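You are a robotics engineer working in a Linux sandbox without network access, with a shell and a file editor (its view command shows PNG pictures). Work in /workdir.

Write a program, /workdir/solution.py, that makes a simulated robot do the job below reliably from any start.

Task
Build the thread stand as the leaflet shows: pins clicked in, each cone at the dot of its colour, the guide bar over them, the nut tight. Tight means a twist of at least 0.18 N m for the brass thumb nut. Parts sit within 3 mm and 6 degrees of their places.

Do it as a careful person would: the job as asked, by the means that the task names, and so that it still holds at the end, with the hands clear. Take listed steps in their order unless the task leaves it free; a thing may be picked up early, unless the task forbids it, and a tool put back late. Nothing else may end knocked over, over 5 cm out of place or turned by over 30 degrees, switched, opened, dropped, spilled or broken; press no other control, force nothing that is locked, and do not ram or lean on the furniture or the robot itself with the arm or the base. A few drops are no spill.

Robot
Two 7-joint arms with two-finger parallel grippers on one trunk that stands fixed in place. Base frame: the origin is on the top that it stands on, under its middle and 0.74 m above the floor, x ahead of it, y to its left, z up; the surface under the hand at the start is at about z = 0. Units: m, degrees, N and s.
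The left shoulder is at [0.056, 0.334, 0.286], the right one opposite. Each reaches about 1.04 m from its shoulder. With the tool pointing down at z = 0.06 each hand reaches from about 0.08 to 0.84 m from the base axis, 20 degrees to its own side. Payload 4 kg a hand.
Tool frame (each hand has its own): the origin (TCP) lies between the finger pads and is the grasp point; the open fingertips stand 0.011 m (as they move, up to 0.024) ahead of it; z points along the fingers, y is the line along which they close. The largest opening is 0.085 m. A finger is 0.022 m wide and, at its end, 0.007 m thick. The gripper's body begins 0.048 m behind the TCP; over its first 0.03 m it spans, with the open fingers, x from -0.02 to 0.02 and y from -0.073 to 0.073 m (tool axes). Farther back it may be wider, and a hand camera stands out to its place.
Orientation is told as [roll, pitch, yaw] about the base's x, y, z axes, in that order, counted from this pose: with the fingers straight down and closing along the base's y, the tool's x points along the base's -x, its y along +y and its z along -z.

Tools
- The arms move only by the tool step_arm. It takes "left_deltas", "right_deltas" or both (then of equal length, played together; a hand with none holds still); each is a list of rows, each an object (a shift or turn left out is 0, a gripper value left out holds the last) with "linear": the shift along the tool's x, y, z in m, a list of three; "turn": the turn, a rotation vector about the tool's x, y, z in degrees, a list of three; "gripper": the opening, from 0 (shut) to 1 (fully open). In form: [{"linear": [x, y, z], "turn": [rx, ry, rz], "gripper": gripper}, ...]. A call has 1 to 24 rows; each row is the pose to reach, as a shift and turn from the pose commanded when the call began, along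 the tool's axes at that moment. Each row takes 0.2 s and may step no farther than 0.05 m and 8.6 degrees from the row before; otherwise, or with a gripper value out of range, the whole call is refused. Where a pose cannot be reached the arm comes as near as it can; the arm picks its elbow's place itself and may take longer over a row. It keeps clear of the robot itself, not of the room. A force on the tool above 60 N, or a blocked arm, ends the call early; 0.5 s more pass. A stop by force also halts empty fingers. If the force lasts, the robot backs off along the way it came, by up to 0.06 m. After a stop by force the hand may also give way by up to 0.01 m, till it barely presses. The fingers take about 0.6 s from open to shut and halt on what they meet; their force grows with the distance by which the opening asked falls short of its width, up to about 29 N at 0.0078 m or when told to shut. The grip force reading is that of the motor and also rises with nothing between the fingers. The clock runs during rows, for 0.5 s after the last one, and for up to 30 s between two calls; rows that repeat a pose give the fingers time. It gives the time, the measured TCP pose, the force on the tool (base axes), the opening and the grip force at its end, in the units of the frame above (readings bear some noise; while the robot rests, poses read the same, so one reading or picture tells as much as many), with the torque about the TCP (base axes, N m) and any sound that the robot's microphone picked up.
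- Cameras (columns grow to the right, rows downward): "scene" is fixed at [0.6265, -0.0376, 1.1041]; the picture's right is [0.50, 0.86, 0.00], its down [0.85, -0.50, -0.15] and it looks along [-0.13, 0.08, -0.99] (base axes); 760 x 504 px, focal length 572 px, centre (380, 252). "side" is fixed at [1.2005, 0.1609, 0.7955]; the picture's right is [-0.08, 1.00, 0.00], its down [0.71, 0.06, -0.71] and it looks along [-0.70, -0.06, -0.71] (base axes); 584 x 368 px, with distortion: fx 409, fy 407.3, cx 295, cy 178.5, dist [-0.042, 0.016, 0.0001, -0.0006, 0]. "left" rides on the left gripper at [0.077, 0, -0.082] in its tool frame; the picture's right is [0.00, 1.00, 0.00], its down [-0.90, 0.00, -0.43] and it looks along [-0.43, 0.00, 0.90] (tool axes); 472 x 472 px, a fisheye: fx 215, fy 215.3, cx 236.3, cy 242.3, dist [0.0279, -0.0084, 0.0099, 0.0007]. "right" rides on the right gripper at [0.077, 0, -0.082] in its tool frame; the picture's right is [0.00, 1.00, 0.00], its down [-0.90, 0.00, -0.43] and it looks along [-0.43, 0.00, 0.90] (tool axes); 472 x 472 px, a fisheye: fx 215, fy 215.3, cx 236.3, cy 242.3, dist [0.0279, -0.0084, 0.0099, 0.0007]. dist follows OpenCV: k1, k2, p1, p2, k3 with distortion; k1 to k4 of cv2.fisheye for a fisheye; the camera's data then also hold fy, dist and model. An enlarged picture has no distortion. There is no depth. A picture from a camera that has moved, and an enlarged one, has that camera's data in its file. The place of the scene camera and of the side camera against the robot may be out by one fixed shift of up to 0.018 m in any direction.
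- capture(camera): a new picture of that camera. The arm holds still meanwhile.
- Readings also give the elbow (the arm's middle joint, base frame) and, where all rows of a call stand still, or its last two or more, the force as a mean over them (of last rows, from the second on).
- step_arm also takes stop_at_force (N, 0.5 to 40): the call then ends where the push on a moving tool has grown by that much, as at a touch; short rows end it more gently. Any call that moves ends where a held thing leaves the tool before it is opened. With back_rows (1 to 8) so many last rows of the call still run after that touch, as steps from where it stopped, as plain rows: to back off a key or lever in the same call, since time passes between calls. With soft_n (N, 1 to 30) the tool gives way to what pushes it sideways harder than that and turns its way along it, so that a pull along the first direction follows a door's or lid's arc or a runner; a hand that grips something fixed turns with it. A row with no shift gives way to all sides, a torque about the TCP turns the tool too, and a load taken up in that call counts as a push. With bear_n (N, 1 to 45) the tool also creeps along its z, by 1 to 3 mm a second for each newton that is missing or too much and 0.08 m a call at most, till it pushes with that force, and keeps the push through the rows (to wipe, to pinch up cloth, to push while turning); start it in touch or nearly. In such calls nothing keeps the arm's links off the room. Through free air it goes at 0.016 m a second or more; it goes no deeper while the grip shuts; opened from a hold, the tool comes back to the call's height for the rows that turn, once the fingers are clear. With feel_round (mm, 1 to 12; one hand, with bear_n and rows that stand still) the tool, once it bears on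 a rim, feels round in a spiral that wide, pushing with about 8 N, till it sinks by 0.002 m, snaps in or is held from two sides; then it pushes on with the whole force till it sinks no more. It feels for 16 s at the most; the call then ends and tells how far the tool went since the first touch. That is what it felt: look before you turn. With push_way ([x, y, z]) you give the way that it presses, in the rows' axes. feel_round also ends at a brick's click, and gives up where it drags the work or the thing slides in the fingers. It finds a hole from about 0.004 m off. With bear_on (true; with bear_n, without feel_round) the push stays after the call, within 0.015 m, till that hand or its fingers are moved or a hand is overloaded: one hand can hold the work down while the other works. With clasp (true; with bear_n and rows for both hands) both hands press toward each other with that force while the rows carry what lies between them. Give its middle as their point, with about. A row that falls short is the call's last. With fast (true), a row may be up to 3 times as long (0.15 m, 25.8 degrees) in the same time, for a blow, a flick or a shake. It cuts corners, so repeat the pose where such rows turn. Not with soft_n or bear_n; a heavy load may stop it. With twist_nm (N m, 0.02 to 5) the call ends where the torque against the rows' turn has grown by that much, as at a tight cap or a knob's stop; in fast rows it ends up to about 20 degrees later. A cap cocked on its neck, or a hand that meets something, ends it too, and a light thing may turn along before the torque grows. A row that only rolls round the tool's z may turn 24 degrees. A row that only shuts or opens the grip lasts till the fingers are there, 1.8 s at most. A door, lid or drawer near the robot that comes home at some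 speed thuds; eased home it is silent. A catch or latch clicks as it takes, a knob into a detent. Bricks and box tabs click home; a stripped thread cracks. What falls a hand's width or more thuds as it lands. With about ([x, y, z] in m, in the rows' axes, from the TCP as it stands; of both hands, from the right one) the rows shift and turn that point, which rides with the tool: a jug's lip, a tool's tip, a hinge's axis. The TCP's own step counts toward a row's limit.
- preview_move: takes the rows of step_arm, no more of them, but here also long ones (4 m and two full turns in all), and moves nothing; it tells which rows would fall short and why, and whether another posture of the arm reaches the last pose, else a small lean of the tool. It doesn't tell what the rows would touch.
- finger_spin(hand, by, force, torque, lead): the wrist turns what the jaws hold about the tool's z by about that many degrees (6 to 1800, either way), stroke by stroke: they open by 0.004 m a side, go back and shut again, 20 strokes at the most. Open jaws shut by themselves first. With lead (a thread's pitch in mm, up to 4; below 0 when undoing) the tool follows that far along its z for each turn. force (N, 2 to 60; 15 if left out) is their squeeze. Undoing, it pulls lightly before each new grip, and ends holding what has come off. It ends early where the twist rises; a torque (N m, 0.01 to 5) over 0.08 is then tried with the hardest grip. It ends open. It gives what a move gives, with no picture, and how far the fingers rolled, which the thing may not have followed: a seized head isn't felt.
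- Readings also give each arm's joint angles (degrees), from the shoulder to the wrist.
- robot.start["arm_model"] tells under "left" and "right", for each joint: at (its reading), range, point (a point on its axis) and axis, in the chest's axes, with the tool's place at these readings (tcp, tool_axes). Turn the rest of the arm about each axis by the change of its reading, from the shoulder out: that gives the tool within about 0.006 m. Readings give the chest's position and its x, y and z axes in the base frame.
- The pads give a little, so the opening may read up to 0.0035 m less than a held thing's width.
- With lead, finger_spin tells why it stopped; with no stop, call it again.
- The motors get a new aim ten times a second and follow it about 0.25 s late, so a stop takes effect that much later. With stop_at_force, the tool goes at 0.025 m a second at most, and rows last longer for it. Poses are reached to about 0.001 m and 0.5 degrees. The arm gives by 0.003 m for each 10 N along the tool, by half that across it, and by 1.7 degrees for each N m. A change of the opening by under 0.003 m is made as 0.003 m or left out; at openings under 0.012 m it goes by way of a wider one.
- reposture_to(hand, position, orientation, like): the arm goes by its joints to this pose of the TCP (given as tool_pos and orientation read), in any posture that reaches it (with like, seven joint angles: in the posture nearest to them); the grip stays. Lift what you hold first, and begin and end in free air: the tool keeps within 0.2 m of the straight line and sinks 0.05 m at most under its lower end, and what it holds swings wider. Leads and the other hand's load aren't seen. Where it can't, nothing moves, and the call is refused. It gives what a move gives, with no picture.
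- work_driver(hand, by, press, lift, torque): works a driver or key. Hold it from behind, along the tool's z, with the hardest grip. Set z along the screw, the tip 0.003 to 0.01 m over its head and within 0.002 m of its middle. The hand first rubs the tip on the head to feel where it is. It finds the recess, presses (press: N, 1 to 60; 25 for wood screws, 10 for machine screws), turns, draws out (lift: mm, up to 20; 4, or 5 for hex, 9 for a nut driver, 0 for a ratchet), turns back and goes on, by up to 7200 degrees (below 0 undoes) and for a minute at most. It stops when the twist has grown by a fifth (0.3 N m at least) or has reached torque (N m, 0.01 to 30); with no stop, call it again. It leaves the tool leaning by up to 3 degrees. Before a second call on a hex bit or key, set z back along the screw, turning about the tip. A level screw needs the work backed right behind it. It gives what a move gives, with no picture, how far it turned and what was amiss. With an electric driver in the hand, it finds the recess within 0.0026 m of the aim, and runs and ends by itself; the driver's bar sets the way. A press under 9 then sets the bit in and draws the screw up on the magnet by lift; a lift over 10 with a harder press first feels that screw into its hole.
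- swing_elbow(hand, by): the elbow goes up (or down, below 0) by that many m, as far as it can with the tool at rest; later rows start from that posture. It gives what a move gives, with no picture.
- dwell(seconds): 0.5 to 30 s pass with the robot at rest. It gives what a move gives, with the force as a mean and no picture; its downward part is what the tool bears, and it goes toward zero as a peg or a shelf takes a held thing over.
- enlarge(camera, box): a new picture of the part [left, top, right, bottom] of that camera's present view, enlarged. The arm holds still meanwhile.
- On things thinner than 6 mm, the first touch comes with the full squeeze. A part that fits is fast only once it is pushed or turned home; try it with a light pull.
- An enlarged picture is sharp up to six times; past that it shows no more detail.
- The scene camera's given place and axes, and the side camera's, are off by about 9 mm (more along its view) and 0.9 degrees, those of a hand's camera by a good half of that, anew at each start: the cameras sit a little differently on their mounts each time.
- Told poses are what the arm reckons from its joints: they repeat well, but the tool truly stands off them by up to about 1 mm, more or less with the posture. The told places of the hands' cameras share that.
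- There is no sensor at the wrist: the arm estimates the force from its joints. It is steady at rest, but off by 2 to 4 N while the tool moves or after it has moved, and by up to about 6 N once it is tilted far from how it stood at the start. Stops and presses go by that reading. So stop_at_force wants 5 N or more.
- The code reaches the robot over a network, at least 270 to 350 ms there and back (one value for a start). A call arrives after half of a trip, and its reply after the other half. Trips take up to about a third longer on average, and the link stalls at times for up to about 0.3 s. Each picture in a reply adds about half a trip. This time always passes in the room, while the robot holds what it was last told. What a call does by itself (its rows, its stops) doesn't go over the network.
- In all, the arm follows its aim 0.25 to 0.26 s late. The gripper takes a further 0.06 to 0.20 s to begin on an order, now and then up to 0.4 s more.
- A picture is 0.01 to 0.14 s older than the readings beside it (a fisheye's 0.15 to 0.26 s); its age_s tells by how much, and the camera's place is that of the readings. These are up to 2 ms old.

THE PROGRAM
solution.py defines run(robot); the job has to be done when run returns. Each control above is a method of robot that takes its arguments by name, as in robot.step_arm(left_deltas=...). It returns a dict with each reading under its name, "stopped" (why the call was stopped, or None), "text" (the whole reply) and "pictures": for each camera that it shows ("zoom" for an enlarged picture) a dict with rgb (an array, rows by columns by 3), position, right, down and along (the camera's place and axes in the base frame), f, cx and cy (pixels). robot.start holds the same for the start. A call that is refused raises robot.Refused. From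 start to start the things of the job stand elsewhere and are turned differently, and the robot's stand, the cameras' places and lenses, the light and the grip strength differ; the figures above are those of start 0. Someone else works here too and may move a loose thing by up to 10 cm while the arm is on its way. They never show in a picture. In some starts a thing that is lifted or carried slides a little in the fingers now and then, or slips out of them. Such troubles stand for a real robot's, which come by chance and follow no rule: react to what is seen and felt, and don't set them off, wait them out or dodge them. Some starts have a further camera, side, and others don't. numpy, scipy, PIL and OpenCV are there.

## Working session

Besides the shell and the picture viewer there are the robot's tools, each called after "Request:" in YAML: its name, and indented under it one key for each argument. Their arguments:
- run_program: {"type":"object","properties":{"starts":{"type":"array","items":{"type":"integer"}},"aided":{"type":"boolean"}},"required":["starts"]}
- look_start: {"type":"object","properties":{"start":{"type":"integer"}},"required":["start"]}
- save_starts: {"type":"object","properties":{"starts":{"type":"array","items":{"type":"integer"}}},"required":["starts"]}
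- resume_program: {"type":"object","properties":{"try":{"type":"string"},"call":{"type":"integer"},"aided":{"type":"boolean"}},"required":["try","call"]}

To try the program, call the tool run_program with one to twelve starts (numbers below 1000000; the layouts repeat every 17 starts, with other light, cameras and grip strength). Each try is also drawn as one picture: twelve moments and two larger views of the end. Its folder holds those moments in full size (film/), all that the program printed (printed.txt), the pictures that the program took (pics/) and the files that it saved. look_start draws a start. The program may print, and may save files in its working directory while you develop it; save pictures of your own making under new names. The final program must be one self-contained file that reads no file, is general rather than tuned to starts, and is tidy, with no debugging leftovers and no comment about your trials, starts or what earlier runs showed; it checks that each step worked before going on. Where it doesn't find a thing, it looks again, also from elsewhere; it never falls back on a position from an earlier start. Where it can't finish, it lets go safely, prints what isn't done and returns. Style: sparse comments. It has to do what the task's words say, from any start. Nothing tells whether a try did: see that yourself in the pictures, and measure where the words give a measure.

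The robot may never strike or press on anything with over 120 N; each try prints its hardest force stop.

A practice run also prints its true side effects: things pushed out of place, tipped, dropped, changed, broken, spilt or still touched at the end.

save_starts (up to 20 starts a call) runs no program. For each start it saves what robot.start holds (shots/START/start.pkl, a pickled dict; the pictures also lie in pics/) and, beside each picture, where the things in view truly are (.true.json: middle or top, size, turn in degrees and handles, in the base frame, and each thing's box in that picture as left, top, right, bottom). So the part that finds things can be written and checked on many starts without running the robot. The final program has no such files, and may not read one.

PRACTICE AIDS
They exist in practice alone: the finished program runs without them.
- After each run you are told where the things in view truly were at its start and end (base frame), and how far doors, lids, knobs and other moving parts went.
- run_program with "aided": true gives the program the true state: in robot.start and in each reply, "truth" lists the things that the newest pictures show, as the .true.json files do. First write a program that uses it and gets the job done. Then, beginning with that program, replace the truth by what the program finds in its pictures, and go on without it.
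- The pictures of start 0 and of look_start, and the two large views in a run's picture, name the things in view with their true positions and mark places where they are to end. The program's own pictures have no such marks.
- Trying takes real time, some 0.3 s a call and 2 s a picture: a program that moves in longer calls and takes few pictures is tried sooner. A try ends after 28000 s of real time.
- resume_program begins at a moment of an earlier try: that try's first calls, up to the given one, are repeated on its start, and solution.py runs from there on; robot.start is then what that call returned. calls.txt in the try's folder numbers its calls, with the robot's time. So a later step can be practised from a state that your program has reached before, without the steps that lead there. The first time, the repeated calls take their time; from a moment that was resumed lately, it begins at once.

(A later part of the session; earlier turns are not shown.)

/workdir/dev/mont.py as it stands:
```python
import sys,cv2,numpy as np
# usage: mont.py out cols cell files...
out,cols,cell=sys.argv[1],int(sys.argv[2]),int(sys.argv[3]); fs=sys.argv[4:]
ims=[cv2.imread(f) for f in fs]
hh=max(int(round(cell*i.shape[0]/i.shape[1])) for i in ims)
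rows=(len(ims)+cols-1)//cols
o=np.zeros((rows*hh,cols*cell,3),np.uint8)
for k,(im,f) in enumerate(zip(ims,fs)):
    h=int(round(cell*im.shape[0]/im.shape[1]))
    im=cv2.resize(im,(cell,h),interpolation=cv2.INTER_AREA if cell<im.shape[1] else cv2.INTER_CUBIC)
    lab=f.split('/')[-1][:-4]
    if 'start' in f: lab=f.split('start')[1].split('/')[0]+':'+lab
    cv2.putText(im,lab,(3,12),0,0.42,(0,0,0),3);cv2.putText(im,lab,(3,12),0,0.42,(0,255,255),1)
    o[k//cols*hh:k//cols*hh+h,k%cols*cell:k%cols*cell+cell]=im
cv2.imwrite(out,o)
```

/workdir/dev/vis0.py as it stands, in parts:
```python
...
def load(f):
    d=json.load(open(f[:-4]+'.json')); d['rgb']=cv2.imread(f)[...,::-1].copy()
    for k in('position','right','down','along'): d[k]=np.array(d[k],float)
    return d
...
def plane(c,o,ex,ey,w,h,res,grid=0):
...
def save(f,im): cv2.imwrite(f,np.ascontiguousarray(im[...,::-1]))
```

View /workdir/tmp/a.png

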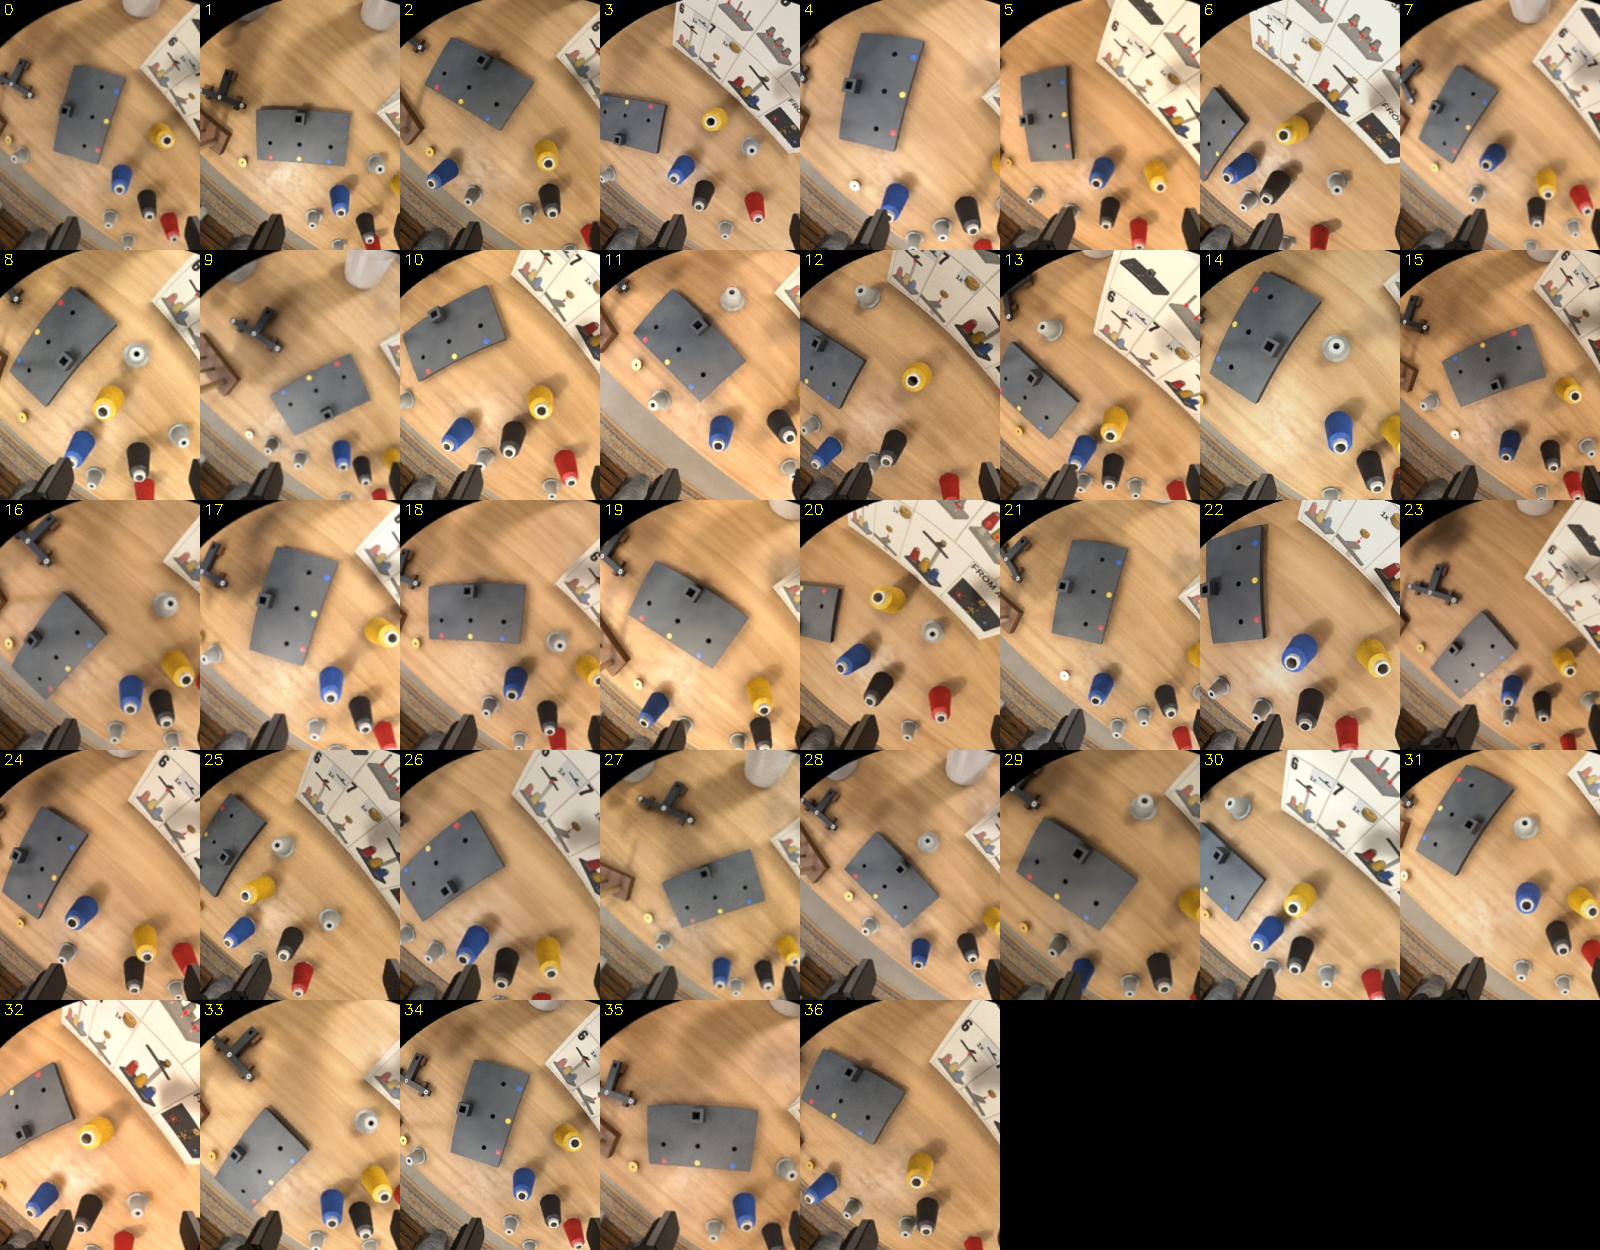

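```bash
cd /workdir; cat > dev/core1.py <<'E'
import numpy as np, cv2, math, json, time
from scipy.spatial.transform import Rotation as Rot
R0 = np.diag([-1., 1., -1.])
CAM=np.array([.077,0,-.082]); ALONG=np.array([-.4305,0,.9026])
def rpy(o): return Rot.from_euler('xyz', o, degrees=True).as_matrix() @ R0
def to_rpy(R): return [float(v) for v in Rot.from_matrix(R @ R0).as_euler('xyz', degrees=True)]
def tool(yaw, lean=0.):
    # lean>0: camera side goes up
    return Rot.from_euler('z', yaw, degrees=True).as_matrix() @ Rot.from_euler('y', lean, degrees=True).as_matrix() @ R0
def project(c,P):
    Q=(np.asarray(P,float)-c['position'])@np.array([c['right'],c['down'],c['along']]).T
    x,y,z=Q[...,0],Q[...,1],Q[...,2]
    if c.get('model')=='fisheye':
        r=np.hypot(x,y)+1e-12; t=np.arctan2(r,z); k=c['dist']; t2=t*t
        s=t*(1+t2*(k[0]+t2*(k[1]+t2*(k[2]+t2*k[3]))))/r; u,v=x*s,y*s
    else:
        z=np.maximum(z,1e-4);u,v=x/z,y/z
    return np.stack([c['cx']+c['f']*u,c['cy']+c.get('fy',c['f'])*v],-1)
SH={'left':np.array([.06,.33]),'right':np.array([.06,-.33])}
def azim(h,p): return math.degrees(math.atan2(p[1]-SH[h][1],p[0]-SH[h][0]))
def unwrap(h,p,yaw):
    a=azim(h,p); return a+(yaw-a)%360
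class Bot:
    def __init__(s, robot):
        s.r = robot; s.last = robot.start; s.n=0
    def pose(s, h): return np.array(s.last[h+'_tool_pos'], float), rpy(s.last[h+'_orientation'])
    def yl(s,h):
        p,R=s.pose(h); yaw=math.degrees(math.atan2(-R[0,1],R[1,1]))
        lean=math.degrees(math.atan2(R[2,0],-R[2,2]))
        j7=s.last[h+'_joint angles'][6]*(1 if h=='right' else -1)
        guess=azim(h,p)+180+j7
        return guess+(yaw-guess+180)%360-180,lean
    def call(s, name, **k):
        r = getattr(s.r, name)(**k); s.n+=1
        if 'time_s' in r: s.last = r
        return r
    def brief(s,h,tag=''):
        r=s.last
        ex=[l for l in r['text'].split('\n') if not l.startswith(('time_s','left_','right_','chest')) and 'joints allow' not in l]
        print(s.n,tag,r[h+'_tool_pos'],r[h+'_orientation'],'F',r[h+'_contact_force'],'T',r[h+'_ft_torque'],'o',r[h+'_opening'],r[h+'_finger_force'],ex)
    def play(s,h,poses,grip=None,**k):
        for i in range(0,len(poses),24):
            p0,Ra=s.pose(h)
            rows=[dict(linear=list(map(float,Ra.T@(p-p0))),turn=list(map(float,Rot.from_matrix(Ra.T@R).as_rotvec(degrees=True)))) for p,R in poses[i:i+24]]
            if grip is not None:
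                for r in rows: r['gripper']=float(grip/.085)
            r=s.call('step_arm',**{h+'_deltas':rows},**k)
            if r['stopped']: break
        return r
    def move(s,h,p,yaw=None,lean=None,step=.04,grip=None,**k):
        p0,_=s.pose(h); y0,l0=s.yl(h); p=np.array(p,float)
        yaw=y0 if yaw is None else unwrap(h,p,yaw); lean=l0 if lean is None else lean
        n=max(1,int(np.ceil(max(np.linalg.norm(p-p0)/step,math.hypot(yaw-y0,lean-l0)/7.5))))
        return s.play(h,[(p0+(p-p0)*i/n,tool(y0+(yaw-y0)*i/n,l0+(lean-l0)*i/n)) for i in range(1,n+1)],grip,**k)
    def rel(s,h,d,n=1,grip=None,hold=0,**k):
        _,R=s.pose(h); d=R.T@np.array(d,float)
        rows=[dict(linear=list(map(float,d*min(i,n)/n))) for i in range(1,n+1+hold)]
        if grip is not None:
            for r in rows: r['gripper']=float(grip/.085)
        return s.call('step_arm',**{h+'_deltas':rows},**k)
    def cam(s,h):
        p,R=s.pose(h); c=dict(s.r.start['pictures'][h])
        c.update(position=p+R@CAM,right=R[:,1],along=R@ALONG,down=np.cross(R@ALONG,R[:,1])); return c
    def zoom(s,h,P,size,name=None):
        c=s.cam(h); u,v=project(c,P); r=max(36,c['f']*size/2/np.linalg.norm(np.array(P)-c['position']))
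        z=s.call('enlarge',camera=h,box=[int(max(0,u-r)),int(max(0,v-r)),int(min(472,u+r)),int(min(472,v+r))])['pictures']['zoom']
        if name:
            cv2.imwrite(name+'.png',z['rgb'][...,::-1]); d={k:np.asarray(v).tolist() for k,v in z.items() if k!='rgb'}
            d['tcp']=s.last[h+'_tool_pos'];d['ori']=s.last[h+'_orientation'];d['opening']=s.last[h+'_opening'];json.dump(d,open(name+'.json','w'))
        return z
    def aim(s,h,P,d,yaw,lean=0,**k):
        R=tool(yaw,lean); return s.move(h,np.array(P)-R@(ALONG*d+CAM),yaw,lean,**k)
    def ready(s):
        rows={h+'_deltas':[dict(linear=[0,0,-(.42-s.pose(h)[0][2])*i/5]) for i in range(1,6)] for h in SH}
        s.call('step_arm',**rows)
        s.call('reposture_to',hand='right',position=[.40,-.40,.42],orientation=to_rpy(tool(-90)),like=[-10,15,0,80,0,85,100]); print(s.last['right_joint angles'])
        s.call('reposture_to',hand='left',position=[.42,.33,.42],orientation=to_rpy(tool(90)),like=[0,15,0,80,0,85,90]); print(s.last['left_joint angles'])
def things(robot):
    T={}
    for t in robot.start['truth']: T.setdefault(t['name'],[]).append(t)
    return T
E
cat dev/core1.py > solution.py; cat >> solution.py <<'E'
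def run(robot):
    b=Bot(robot); print(str(robot.start['truth'])[:300]); T=things(robot)
    at=lambda n,z,i=0: np.array(T[n][i]['centre'][:2]+[z])
    b.ready()
    h='left'
    base=at('thread stand base',.02)
    for k,(yaw,lean,d) in enumerate([(90,25,.35),(180,25,.35),(250,0,.35),(90,0,.35),(180,-15,.35)]):
        b.aim(h,base,d,yaw,lean); b.brief(h); print(b.last[h+'_joint angles']); b.zoom(h,base,.27,f'base{k}')
    b.move(h,[.5,.3,.33],90,0)
    P=at('cone holder',.025,1)
    b.aim(h,P,.3,180,25); b.zoom(h,P,.1,'holder0')
    b.aim(h,P,.3,90,-20); b.zoom(h,P,.1,'holder1')
    P=at('yellow thread cone',.05)
    b.move(h,[.5,.3,.33],90,0)
    b.aim(h,P,.35,180,25); b.zoom(h,P,.14,'cone0')
    b.aim(h,P,.35,135,-20); b.zoom(h,P,.14,'cone1')
    b.move(h,[.42,.33,.42],90,0)
    b.call('capture',camera='left')
    for g in (0.0,0.03):
        b.rel(h,[0,0,0],grip=g); p,R=b.pose(h); b.zoom(h,p,.09,f'fing{int(g*1000)}'); b.call('capture',camera='left')
    b.move(h,[.35,.45,.45],90,0)
    h='right'
    P=at('square mast',.24)
    for k,(yaw,lean) in enumerate([(-50,25),(-50,-25),(-140,0)]):
        b.aim(h,P,.24,yaw,lean); b.brief(h);b.zoom(h,P,.06,f'mast{k}')
    P=at('pin block',.06)
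    for k,(yaw,lean) in enumerate([(-50,25),(-50,0)]):
        b.aim(h,P,.39,yaw,lean); b.brief(h);b.zoom(h,P,.22,f'pins{k}')
    P=at('thread guide bar',.02)
    for k,(yaw,lean) in enumerate([(-140,25),(-50,0)]):
        b.aim(h,P,.42,yaw,lean); b.brief(h);b.zoom(h,P,.2,f'bar{k}')
    P=at('brass thumb nut',.01)
    b.aim(h,P,.42,-140,25);b.zoom(h,P,.1,f'nut0')
    b.aim(h,P,.42,-140,-15);b.zoom(h,P,.1,f'nut1')
E
```

```text
(no output)
```

Request:
run_program:
  starts: [0]
  aided: true

```text
start 0: the program ran to its end; ended at 93 s after 50 calls; force stops 0; side effects: none; picture: runs/006_start0/film.png
truly, at the start (base frame, m): thread stand base middle [0.371, 0.191, 0.024], turned 160.0 degrees; cone holder middle [0.467, -0.033, 0.025], turned -41.0 degrees; red thread cone middle [0.694, 0.425, 0.053], turned 64.0 degrees; cone holder middle [0.687, 0.234, 0.025], turned 174.0 degrees; yellow thread cone middle [0.424, 0.378, 0.053], turned 50.0 degrees; cone holder middle [0.791, 0.291, 0.025], turned 64.0 degrees; blue thread cone middle [0.536, 0.278, 0.053], turned 39.0 degrees; square mast middle [0.363, -0.12, 0.127], turned 40.0 degrees; thread guide bar middle [0.224, -0.007, 0.019], turned 55.0 degrees; spool pin middle [0.25, -0.215, 0.051], turned 40.0 degrees; spool pin middle [0.286, -0.185, 0.051], turned 40.0 degrees; spool pin middle [0.322, -0.154, 0.051], turned 40.0 degrees; brass thumb nut middle [0.414, -0.073, 0.008], turned -39.0 degrees; pin block middle [0.308, -0.167, 0.013], turned 40.0 degrees; wooden rest middle [0.23, -0.012, 0.007], turned 55.0 degrees; black thread cone middle [0.612, 0.35, 0.053], turned 45.0 degrees
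truly, at the end (base frame, m): thread stand base middle [0.371, 0.191, 0.024], turned 160.0 degrees; cone holder middle [0.467, -0.033, 0.025], turned -41.0 degrees; red thread cone middle [0.694, 0.425, 0.053], turned 64.0 degrees; cone holder middle [0.687, 0.234, 0.025], turned 174.0 degrees; yellow thread cone middle [0.424, 0.378, 0.053], turned 50.0 degrees; cone holder middle [0.791, 0.291, 0.025], turned 64.0 degrees; blue thread cone middle [0.536, 0.278, 0.053], turned 39.0 degrees; square mast middle [0.363, -0.12, 0.127], turned 40.0 degrees; thread guide bar middle [0.224, -0.007, 0.019], turned 55.0 degrees; spool pin middle [0.25, -0.215, 0.051], turned 40.0 degrees; spool pin middle [0.286, -0.185, 0.051], turned 40.0 degrees; spool pin middle [0.322, -0.154, 0.051], turned 40.0 degrees; brass thumb nut middle [0.414, -0.073, 0.008], turned -39.0 degrees; thread stand leaflet middle [0.345, 0.538, 0.133], turned 42.0 degrees; black thread cone middle [0.612, 0.35, 0.053], turned 45.0 degrees; pin block middle [0.308, -0.167, 0.013], turned 40.0 degrees
[{'name': 'thread stand base', 'centre': [0.371, 0.191, 0.024], 'size': [0.236, 0.134, 0.048], 'yaw': 160.0, 'tilt': 0, 'foot_top_z': [0.0, 0.048]}, {'name': 'cone holder', 'centre': [0.467, -0.033, 0.025], 'size': [0.052, 0.052, 0.05], 'yaw': -41.0, 'tilt': 0, 'foot_top_z': [0.0, 0.05]}, {'name': '
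[-17.4, 4.8, -5.8, 80.8, 0.3, 94.4, 101.5]
[-1.7, 6.4, -1.8, 79.0, 0.3, 94.6, 90.1]
4  [0.3711, 0.222, 0.2632] [0.2, 25.3, 90.3] F [-1.0, 2.6, -0.4] T [-0.34, -0.02, 0.13] o 0.0851 0.0 []
[-6.5, 5.9, -2.0, 115.0, -27.9, 64.2, 107.8]
6  [0.3397, 0.1913, 0.2637] [-0.3, 25.2, 180.0] F [-0.7, 1.4, -1.0] T [-0.23, -0.16, -0.02] o 0.0851 0.1 []
[-42.7, -25.4, -57.2, 128.1, -20.6, 42.9, -4.3]
8  [0.3963, 0.2604, 0.2531] [0.1, -0.3, -110.1] F [1.4, 1.8, -1.7] T [-0.34, 0.18, 0.02] o 0.0851 0.0 []
[-110.9, -31.7, -89.6, 106.4, -33.0, 76.5, -39.8]
10  [0.3706, 0.1169, 0.2543] [-0.1, -0.3, 89.8] F [0.0, 1.6, -1.7] T [-0.23, 0.08, -0.01] o 0.0851 0.1 []
[-112.4, -17.3, -132.9, 101.2, -13.3, 67.4, 73.6]
12  [0.5027, 0.1916, 0.2253] [0.1, -15.3, -179.6] F [-0.4, 0.8, -2.3] T [-0.1, -0.01, -0.04] o 0.0851 0.0 []
[-139.2, -46.2, -120.8, 72.4, -35.1, 96.6, 14.5]
33  [0.3832, -0.1444, 0.3724] [-0.1, 24.9, -49.8] F [-1.7, -2.3, -1.1] T [0.26, -0.08, 0.14] o 0.0851 0.1 []
35  [0.3127, -0.0583, 0.3511] [0.0, -25.2, -50.2] F [0.4, -1.0, -1.3] T [0.0, 0.03, 0.13] o 0.0851 0.0 []
37  [0.3829, -0.1038, 0.3742] [-0.3, -0.1, -139.9] F [-1.8, 0.8, -1.9] T [-0.22, -0.16, 0.11] o 0.0851 0.0 []
39  [0.3291, -0.1912, 0.3427] [0.3, 24.8, -49.9] F [0.1, -0.3, -0.9] T [-0.01, 0.13, 0.29] o 0.0851 0.0 []
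41  [0.2489, -0.097, 0.3302] [-0.2, 0.0, -50.0] F [-0.2, -0.9, 0.1] T [0.07, -0.02, 0.07] o 0.0851 0.0 []
43  [0.2, -0.0271, 0.3329] [-0.1, 25.1, -140.1] F [0.6, -1.7, -1.3] T [0.16, 0.07, 0.2] o 0.0851 0.1 []
45  [0.1572, 0.0728, 0.3167] [-0.2, 0.0, -50.0] F [-0.5, -0.2, 0.2] T [0.0, -0.03, 0.04] o 0.0851 0.1 []
```

```bash
cd /workdir/runs/006_start0; python3 /workdir/dev/mont.py /workdir/tmp/a.png 4 400 base[0-4].png holder?.png cone?.png fing*.png mast?.png pins?.png bar?.png nut?.png; tail -3 calls.txt
```

```text
48 89.1 s enlarge
49 92.3 s step_arm
50 92.6 s enlarge
```

View /workdir/tmp/a.png

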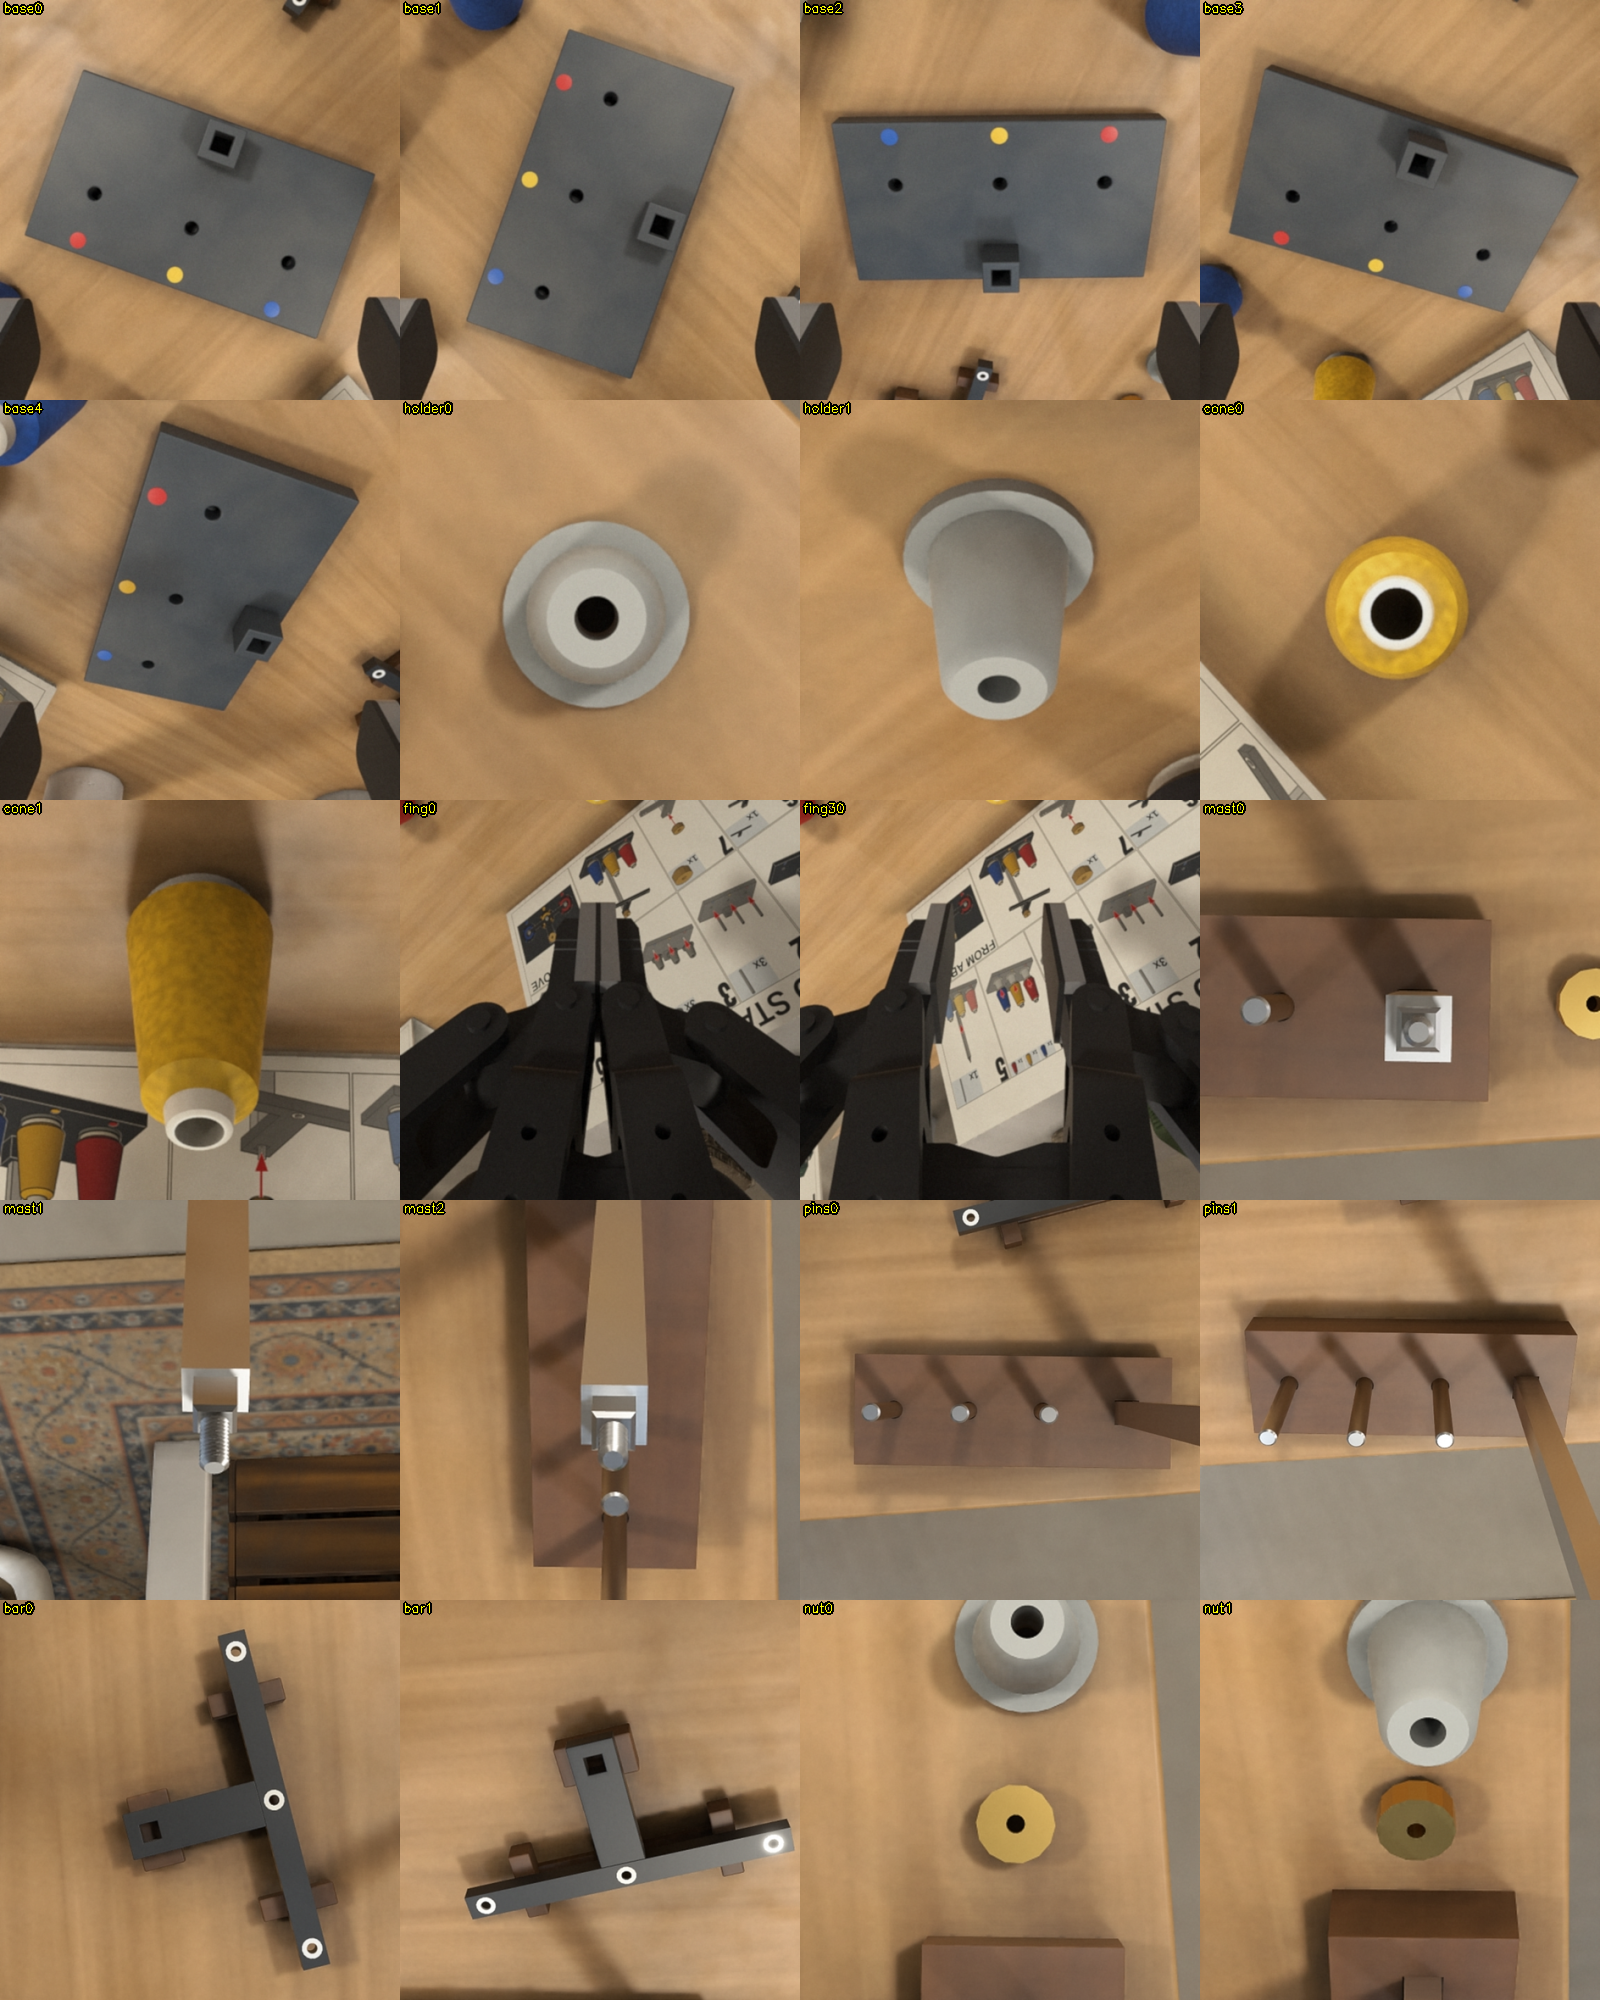

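```bash
cd /workdir; cat > tmp/ba.py <<'E'
import sys; sys.path.insert(0,'dev')
from vis0 import *
from scipy.optimize import least_squares
from scipy.spatial.transform import Rotation as Rot
from scipy import ndimage as ni
D='runs/006_start0/'
def ray(c,uv):
    return (uv[...,0:1]-c['cx'])/c['f']*c['right']+(uv[...,1:2]-c['cy'])/c['f']*c['down']+c['along']
def onz(c,uv,z):
    r=ray(c,uv); return c['position']+r*(z-c['position'][2])/r[...,2:3]
def circ(c,P,r0,w=.002):
    P=np.array(P,float)
    for it in range(3):
        a=np.linspace(0,2*np.pi,48,endpoint=False); s=np.linspace(r0-w,r0+w,41)
        d=np.stack([np.cos(a),np.sin(a),0*a],-1)
        uv=project(c,P+d[:,None]*s[None,:,None])-.5
        v=np.stack([ni.map_coordinates(c['rgb'][...,k].astype(float),[uv[...,1],uv[...,0]],order=1) for k in range(3)],-1)
        g=np.linalg.norm(ni.gaussian_filter1d(v,2,axis=1,order=1),axis=-1)
        g=np.maximum(g-.5*g.max(1,keepdims=True),0); r=(g*s).sum(1)/g.sum(1)
        x=np.linalg.lstsq(np.c_[d[:,:2],np.ones(48)],r,rcond=None)[0]; P[:2]+=x[:2]; r0=x[2]
    return P,r0
pts={0:[(78,240),(174,274),(271,309),(94,193),(191,228),(288,262)],1:[(163,82),(129,179),(95,276),(210,99),(176,195),(142,292)],
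2:[(309,134),(199,135),(89,136),(304,182),(200,183),(95,184)],3:[(81,238),(175,265),(265,292),(92,196),(190,226),(283,254)],4:[(157,96),(127,186),(104,255),(212,112),(176,198),(148,264)]}
cams=[load(D+f'base{k}.png') for k in range(5)]
obs=[]
for k,c in enumerate(cams):
    o=[];rr=[]
    for j,uv in enumerate(pts[k]):
        P,r=circ(c,onz(c,np.array(uv)*1.18,.02),.006 if j<3 else .0052); o.append(project(c,P)); rr.append(r)
    obs.append(np.array(o)); print(np.round(np.array(rr)*1000,2), np.round(onz(c,obs[-1],.02)[4]*1000,1))
def fix(c,x):
    A=np.array([c['right'],c['down'],c['along']]).T
    B=A@Rot.from_rotvec(x[3:6]).as_matrix(); d=dict(c); d.update(position=c['position']+A@x[:3],right=B[:,0],down=B[:,1],along=B[:,2]); return d
def res(x):
    L=x[6:].reshape(6,3)
    return np.concatenate([(project(fix(c,x),L)-o).ravel() for c,o in zip(cams,obs)])
x=np.r_[np.zeros(6),onz(cams[0],obs[0],.02).ravel()]
s=least_squares(res,x,x_scale=1e-3); print(np.round(s.x[:3]*1000,2),np.degrees(s.x[3:6])); L=s.x[6:].reshape(6,3);print(np.round(L*1000,2)); print(np.round(s.fun.reshape(5,12),2), cams[0]['f'])
print([np.linalg.norm(L[a]-L[b]) for a,b in((0,1),(1,2),(3,4),(4,5),(0,3),(1,4),(2,5))])
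ex=(L[5]-L[3]);ex[2]=0;ex/=np.linalg.norm(ex); ey=np.cross([0,0,1],ex)
print(np.degrees(np.arctan2(ex[1],ex[0])))
c=fix(cams[0],s.x)
a=plane(c,L[4],ex,-ey,.26,.2,.0003,.01); b=plane(c,[L[4][0]+.055*ey[0],L[4][1]+.055*ey[1],.048],ex,-ey,.04,.06,.00009,.002)
d=plane(fix(load(D+'holder0.png'),s.x),[.687,.234,.05],ex,-ey,.06,.06,.00009,.005)
e=plane(fix(load(D+'cone0.png'),s.x),[.424,.378,.105],ex,-ey,.05,.06,.00009,.005)
H=666
top=np.hstack([a[:H],b[:H]]);bot=np.hstack([d[:H],e[:H]]);W=max(top.shape[1],bot.shape[1])
pad=lambda i:np.pad(i,((0,0),(0,W-i.shape[1]),(0,0)))
save('tmp/a.png',np.vstack([pad(top),pad(bot)]))
for n,P,r in(('holder0',[.687,.234,.05],.0055),('holder0',[.687,.234,.05],.013),('holder0',[.687,.234,.004],.026),('cone0',[.424,.378,.105],.008),('cone0',[.424,.378,.105],.012)):
    print(n,circ(fix(load(D+n+'.png'),s.x),P,r,.003))
E
python3 tmp/ba.py
```

```text
[5.97 5.98 5.88 5.27 5.2  5.23] [378.7 211.2  20. ]
[5.97 6.   5.87 5.3  5.19 5.21] [373.8 209.3  20. ]
[5.97 6.03 5.94 5.27 5.25 5.23] [375.  205.3  20. ]
[6.   6.04 5.84 5.15 5.19 5.29] [378.2 211.5  20. ]
[6.   6.06 5.93 5.29 5.17 5.06] [373.7 209.2  20. ]
[  0.39  -2.92 -31.24] [ 0.11266527  0.14019115 -0.18744673]
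[[469.63 219.79  20.15]
 [390.94 247.37  19.88]
 [312.22 274.98  19.81]
 [456.5  182.02  19.17]
 [377.7  209.59  18.98]
 [298.93 237.19  18.69]]
[[ 0.43  0.06  0.46  0.14  0.42  0.1   0.56  0.09  0.39 -0.03  0.32 -0.02]
 [-0.23 -0.01 -0.17 -0.03 -0.13  0.09 -0.25 -0.09  0.02 -0.2   0.04  0.01]
 [-0.04  0.21  0.03  0.15  0.24 -0.01  0.04  0.19 -0.08 -0.03  0.21 -0.18]
 [-0.55 -0.22 -0.41 -0.02 -0.28  0.07 -0.56 -0.3  -0.34 -0.12 -0.15  0.05]
 [-0.12  0.    0.12 -0.1   0.21 -0.07 -0.15  0.07 -0.1   0.1   0.06  0.09]] 555.2
[np.float64(0.08338296808283738), np.float64(0.08342768418470888), np.float64(0.08347946261891304), np.float64(0.08346624667726643), np.float64(0.03999582937561257), np.float64(0.040042121948352855), np.float64(0.040078315317978494)]
160.70432730525434
holder0 (array([0.68690451, 0.23315786, 0.05      ]), np.float64(0.005706108085213471))
holder0 (array([0.68693863, 0.23317891, 0.05      ]), np.float64(0.013057626387908645))
holder0 (array([0.68713617, 0.23307945, 0.004     ]), np.float64(0.027958248905436696))
cone0 (array([0.42364347, 0.37820243, 0.105     ]), np.float64(0.008663237332858518))
cone0 (array([0.42587951, 0.37736801, 0.105     ]), np.float64(0.010025361719079891))
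```

View /workdir/tmp/a.png

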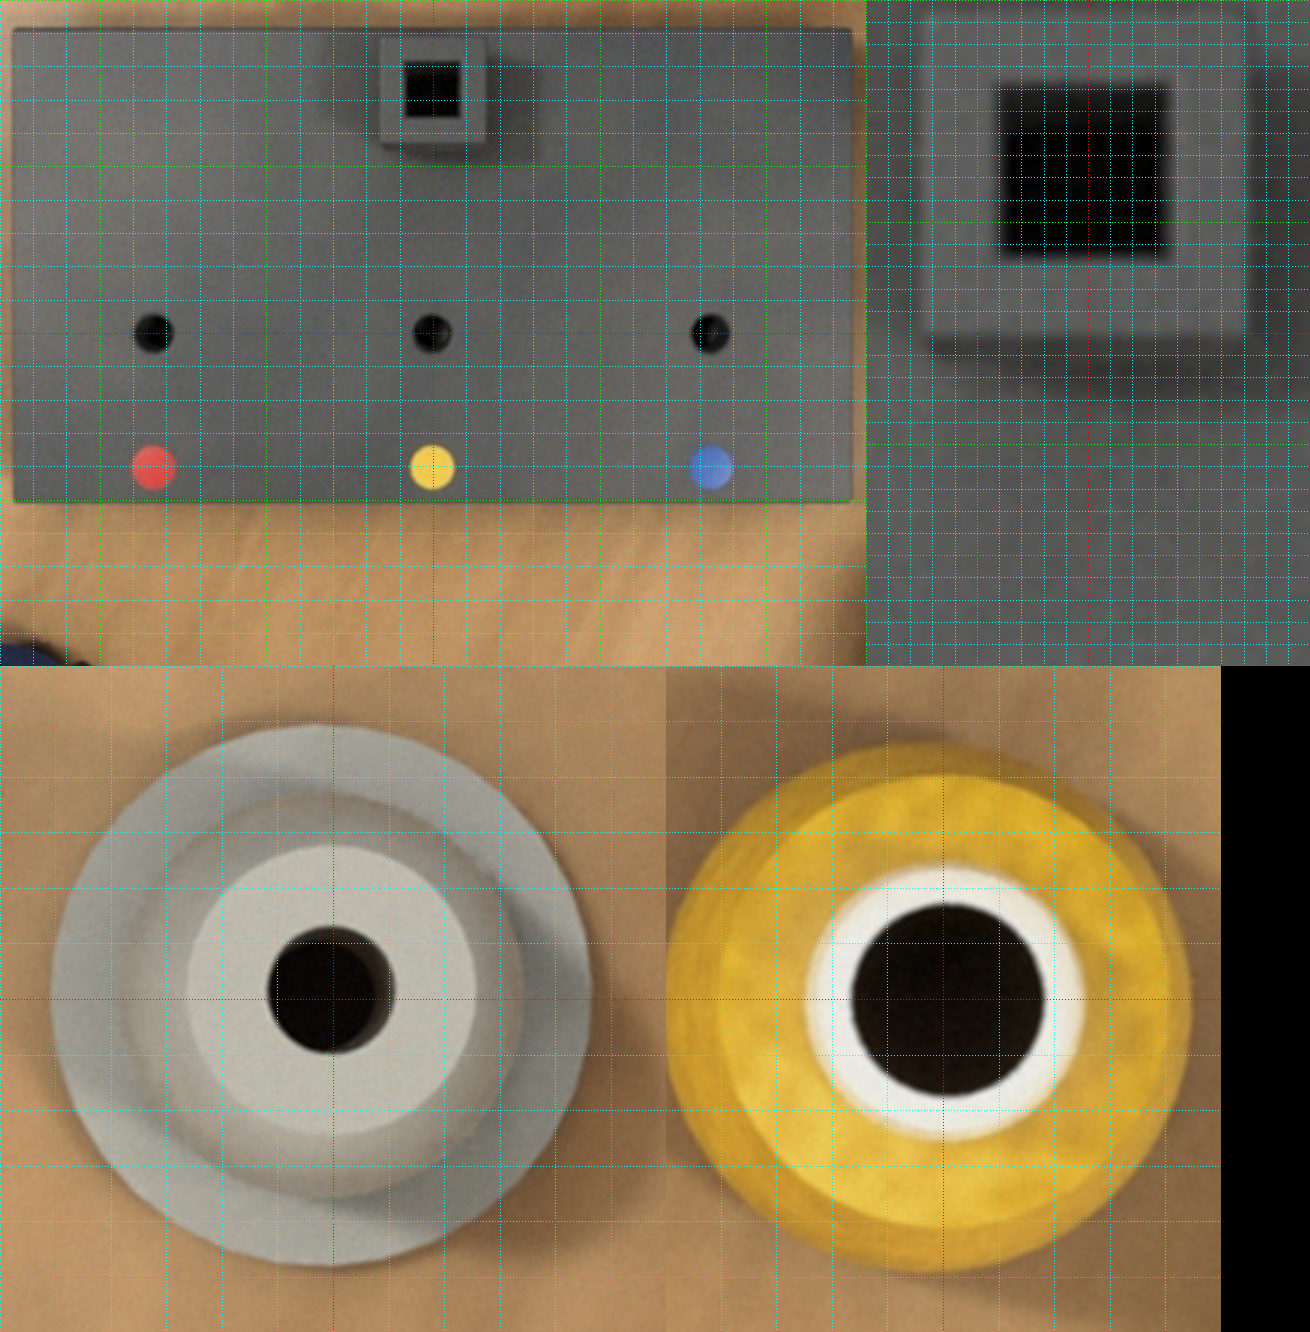

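```bash
cd /workdir; python3 - <<'E'
import re
s=open('tmp/ba.py').read()
s=s.replace("for c,o in zip(cams,obs)])\nx=","for c,o in zip(cams,obs)]+[[1e4*(np.linalg.norm(L[3]-L[5])-.156)]])\nx=").replace("s.fun.reshape(5,12)","s.fun[:60].reshape(5,12)")
s=s[:s.index("a=plane(")]
s+='''
a=plane(c,L[4],ex,-ey,.26,.19,.00025,.01)[:700]; b=plane(c,[L[4][0]+.06*ey[0],L[4][1]+.06*ey[1],.048],ex,-ey,.04,.06,.00008,.002)[:700]
save('tmp/a.png',np.hstack([a,b]))
for n,P,r in(('holder0',[.687,.234,.05],.0055),('holder0',[.687,.234,.05],.013),('holder0',[.687,.234,.004],.026),('cone0',[.424,.378,.105],.008)):
    print(n,circ(fix(load(D+n+'.png'),s.x),P,r,.003))
A=[plane(fix(load(D+'holder1.png'),s.x),[.687,.234,.025],[1,0,0],[0,0,-1],.07,.1,.0002,.005),
plane(fix(load(D+'cone1.png'),s.x),[.424,.378,.06],[.707,.707,0],[0,0,-1],.07,.14,.00028,.005)]
c=load(D+'bar0.png'); t=np.radians(55)
A.append(plane(c,[.224,-.007,.024],[np.cos(t),np.sin(t),0],[np.sin(t),-np.cos(t),0],.19,.125,.00025,.01))
save('tmp/b.png',np.hstack([i[:499] for i in A]))
'''
open('tmp/ba2.py','w').write(s)
E
python3 tmp/ba2.py
```

```text
[5.97 5.98 5.88 5.27 5.2  5.23] [378.7 211.2  20. ]
[5.97 6.   5.87 5.3  5.19 5.21] [373.8 209.3  20. ]
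[5.97 6.03 5.94 5.27 5.25 5.23] [375.  205.3  20. ]
[6.   6.04 5.84 5.15 5.19 5.29] [378.2 211.5  20. ]
[6.   6.06 5.93 5.29 5.17 5.06] [373.7 209.2  20. ]
[-0.64 -2.34 -6.62] [ 0.1549928   0.29824431 -0.53594801]
[[462.97 218.47  20.48]
 [389.29 243.77  20.25]
 [315.58 269.1   20.21]
 [450.94 183.11  19.54]
 [377.15 208.41  19.37]
 [303.38 233.72  19.12]]
[[ 0.35  0.15  0.48  0.18  0.42  0.05  0.48  0.15  0.39 -0.    0.28 -0.05]
 [-0.13 -0.   -0.06 -0.04 -0.04  0.15 -0.17 -0.09  0.14 -0.22  0.17  0.04]
 [-0.05  0.19  0.05  0.1   0.27 -0.09  0.04  0.15 -0.08 -0.1   0.2  -0.28]
 [-0.55 -0.33 -0.43 -0.05 -0.31  0.1  -0.55 -0.43 -0.35 -0.18 -0.17  0.05]
 [-0.19  0.06  0.06 -0.05  0.16 -0.03 -0.24  0.16 -0.19  0.18 -0.01  0.18]] 555.2
[np.float64(0.07790797039504646), np.float64(0.07794261915256856), np.float64(0.07800788224306628), np.float64(0.07799236133443806), np.float64(0.037361011179863304), np.float64(0.03740322384068901), np.float64(0.03743757920523521)]
161.06994644101576
holder0 (array([0.68683723, 0.23346106, 0.05      ]), np.float64(0.005243248615084804))
holder0 (array([0.68686986, 0.23348089, 0.05      ]), np.float64(0.01201136452118415))
holder0 (array([0.68702689, 0.23324298, 0.004     ]), np.float64(0.026001638711072843))
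cone0 (array([0.42355089, 0.37832494, 0.105     ]), np.float64(0.008008661081735289))
```

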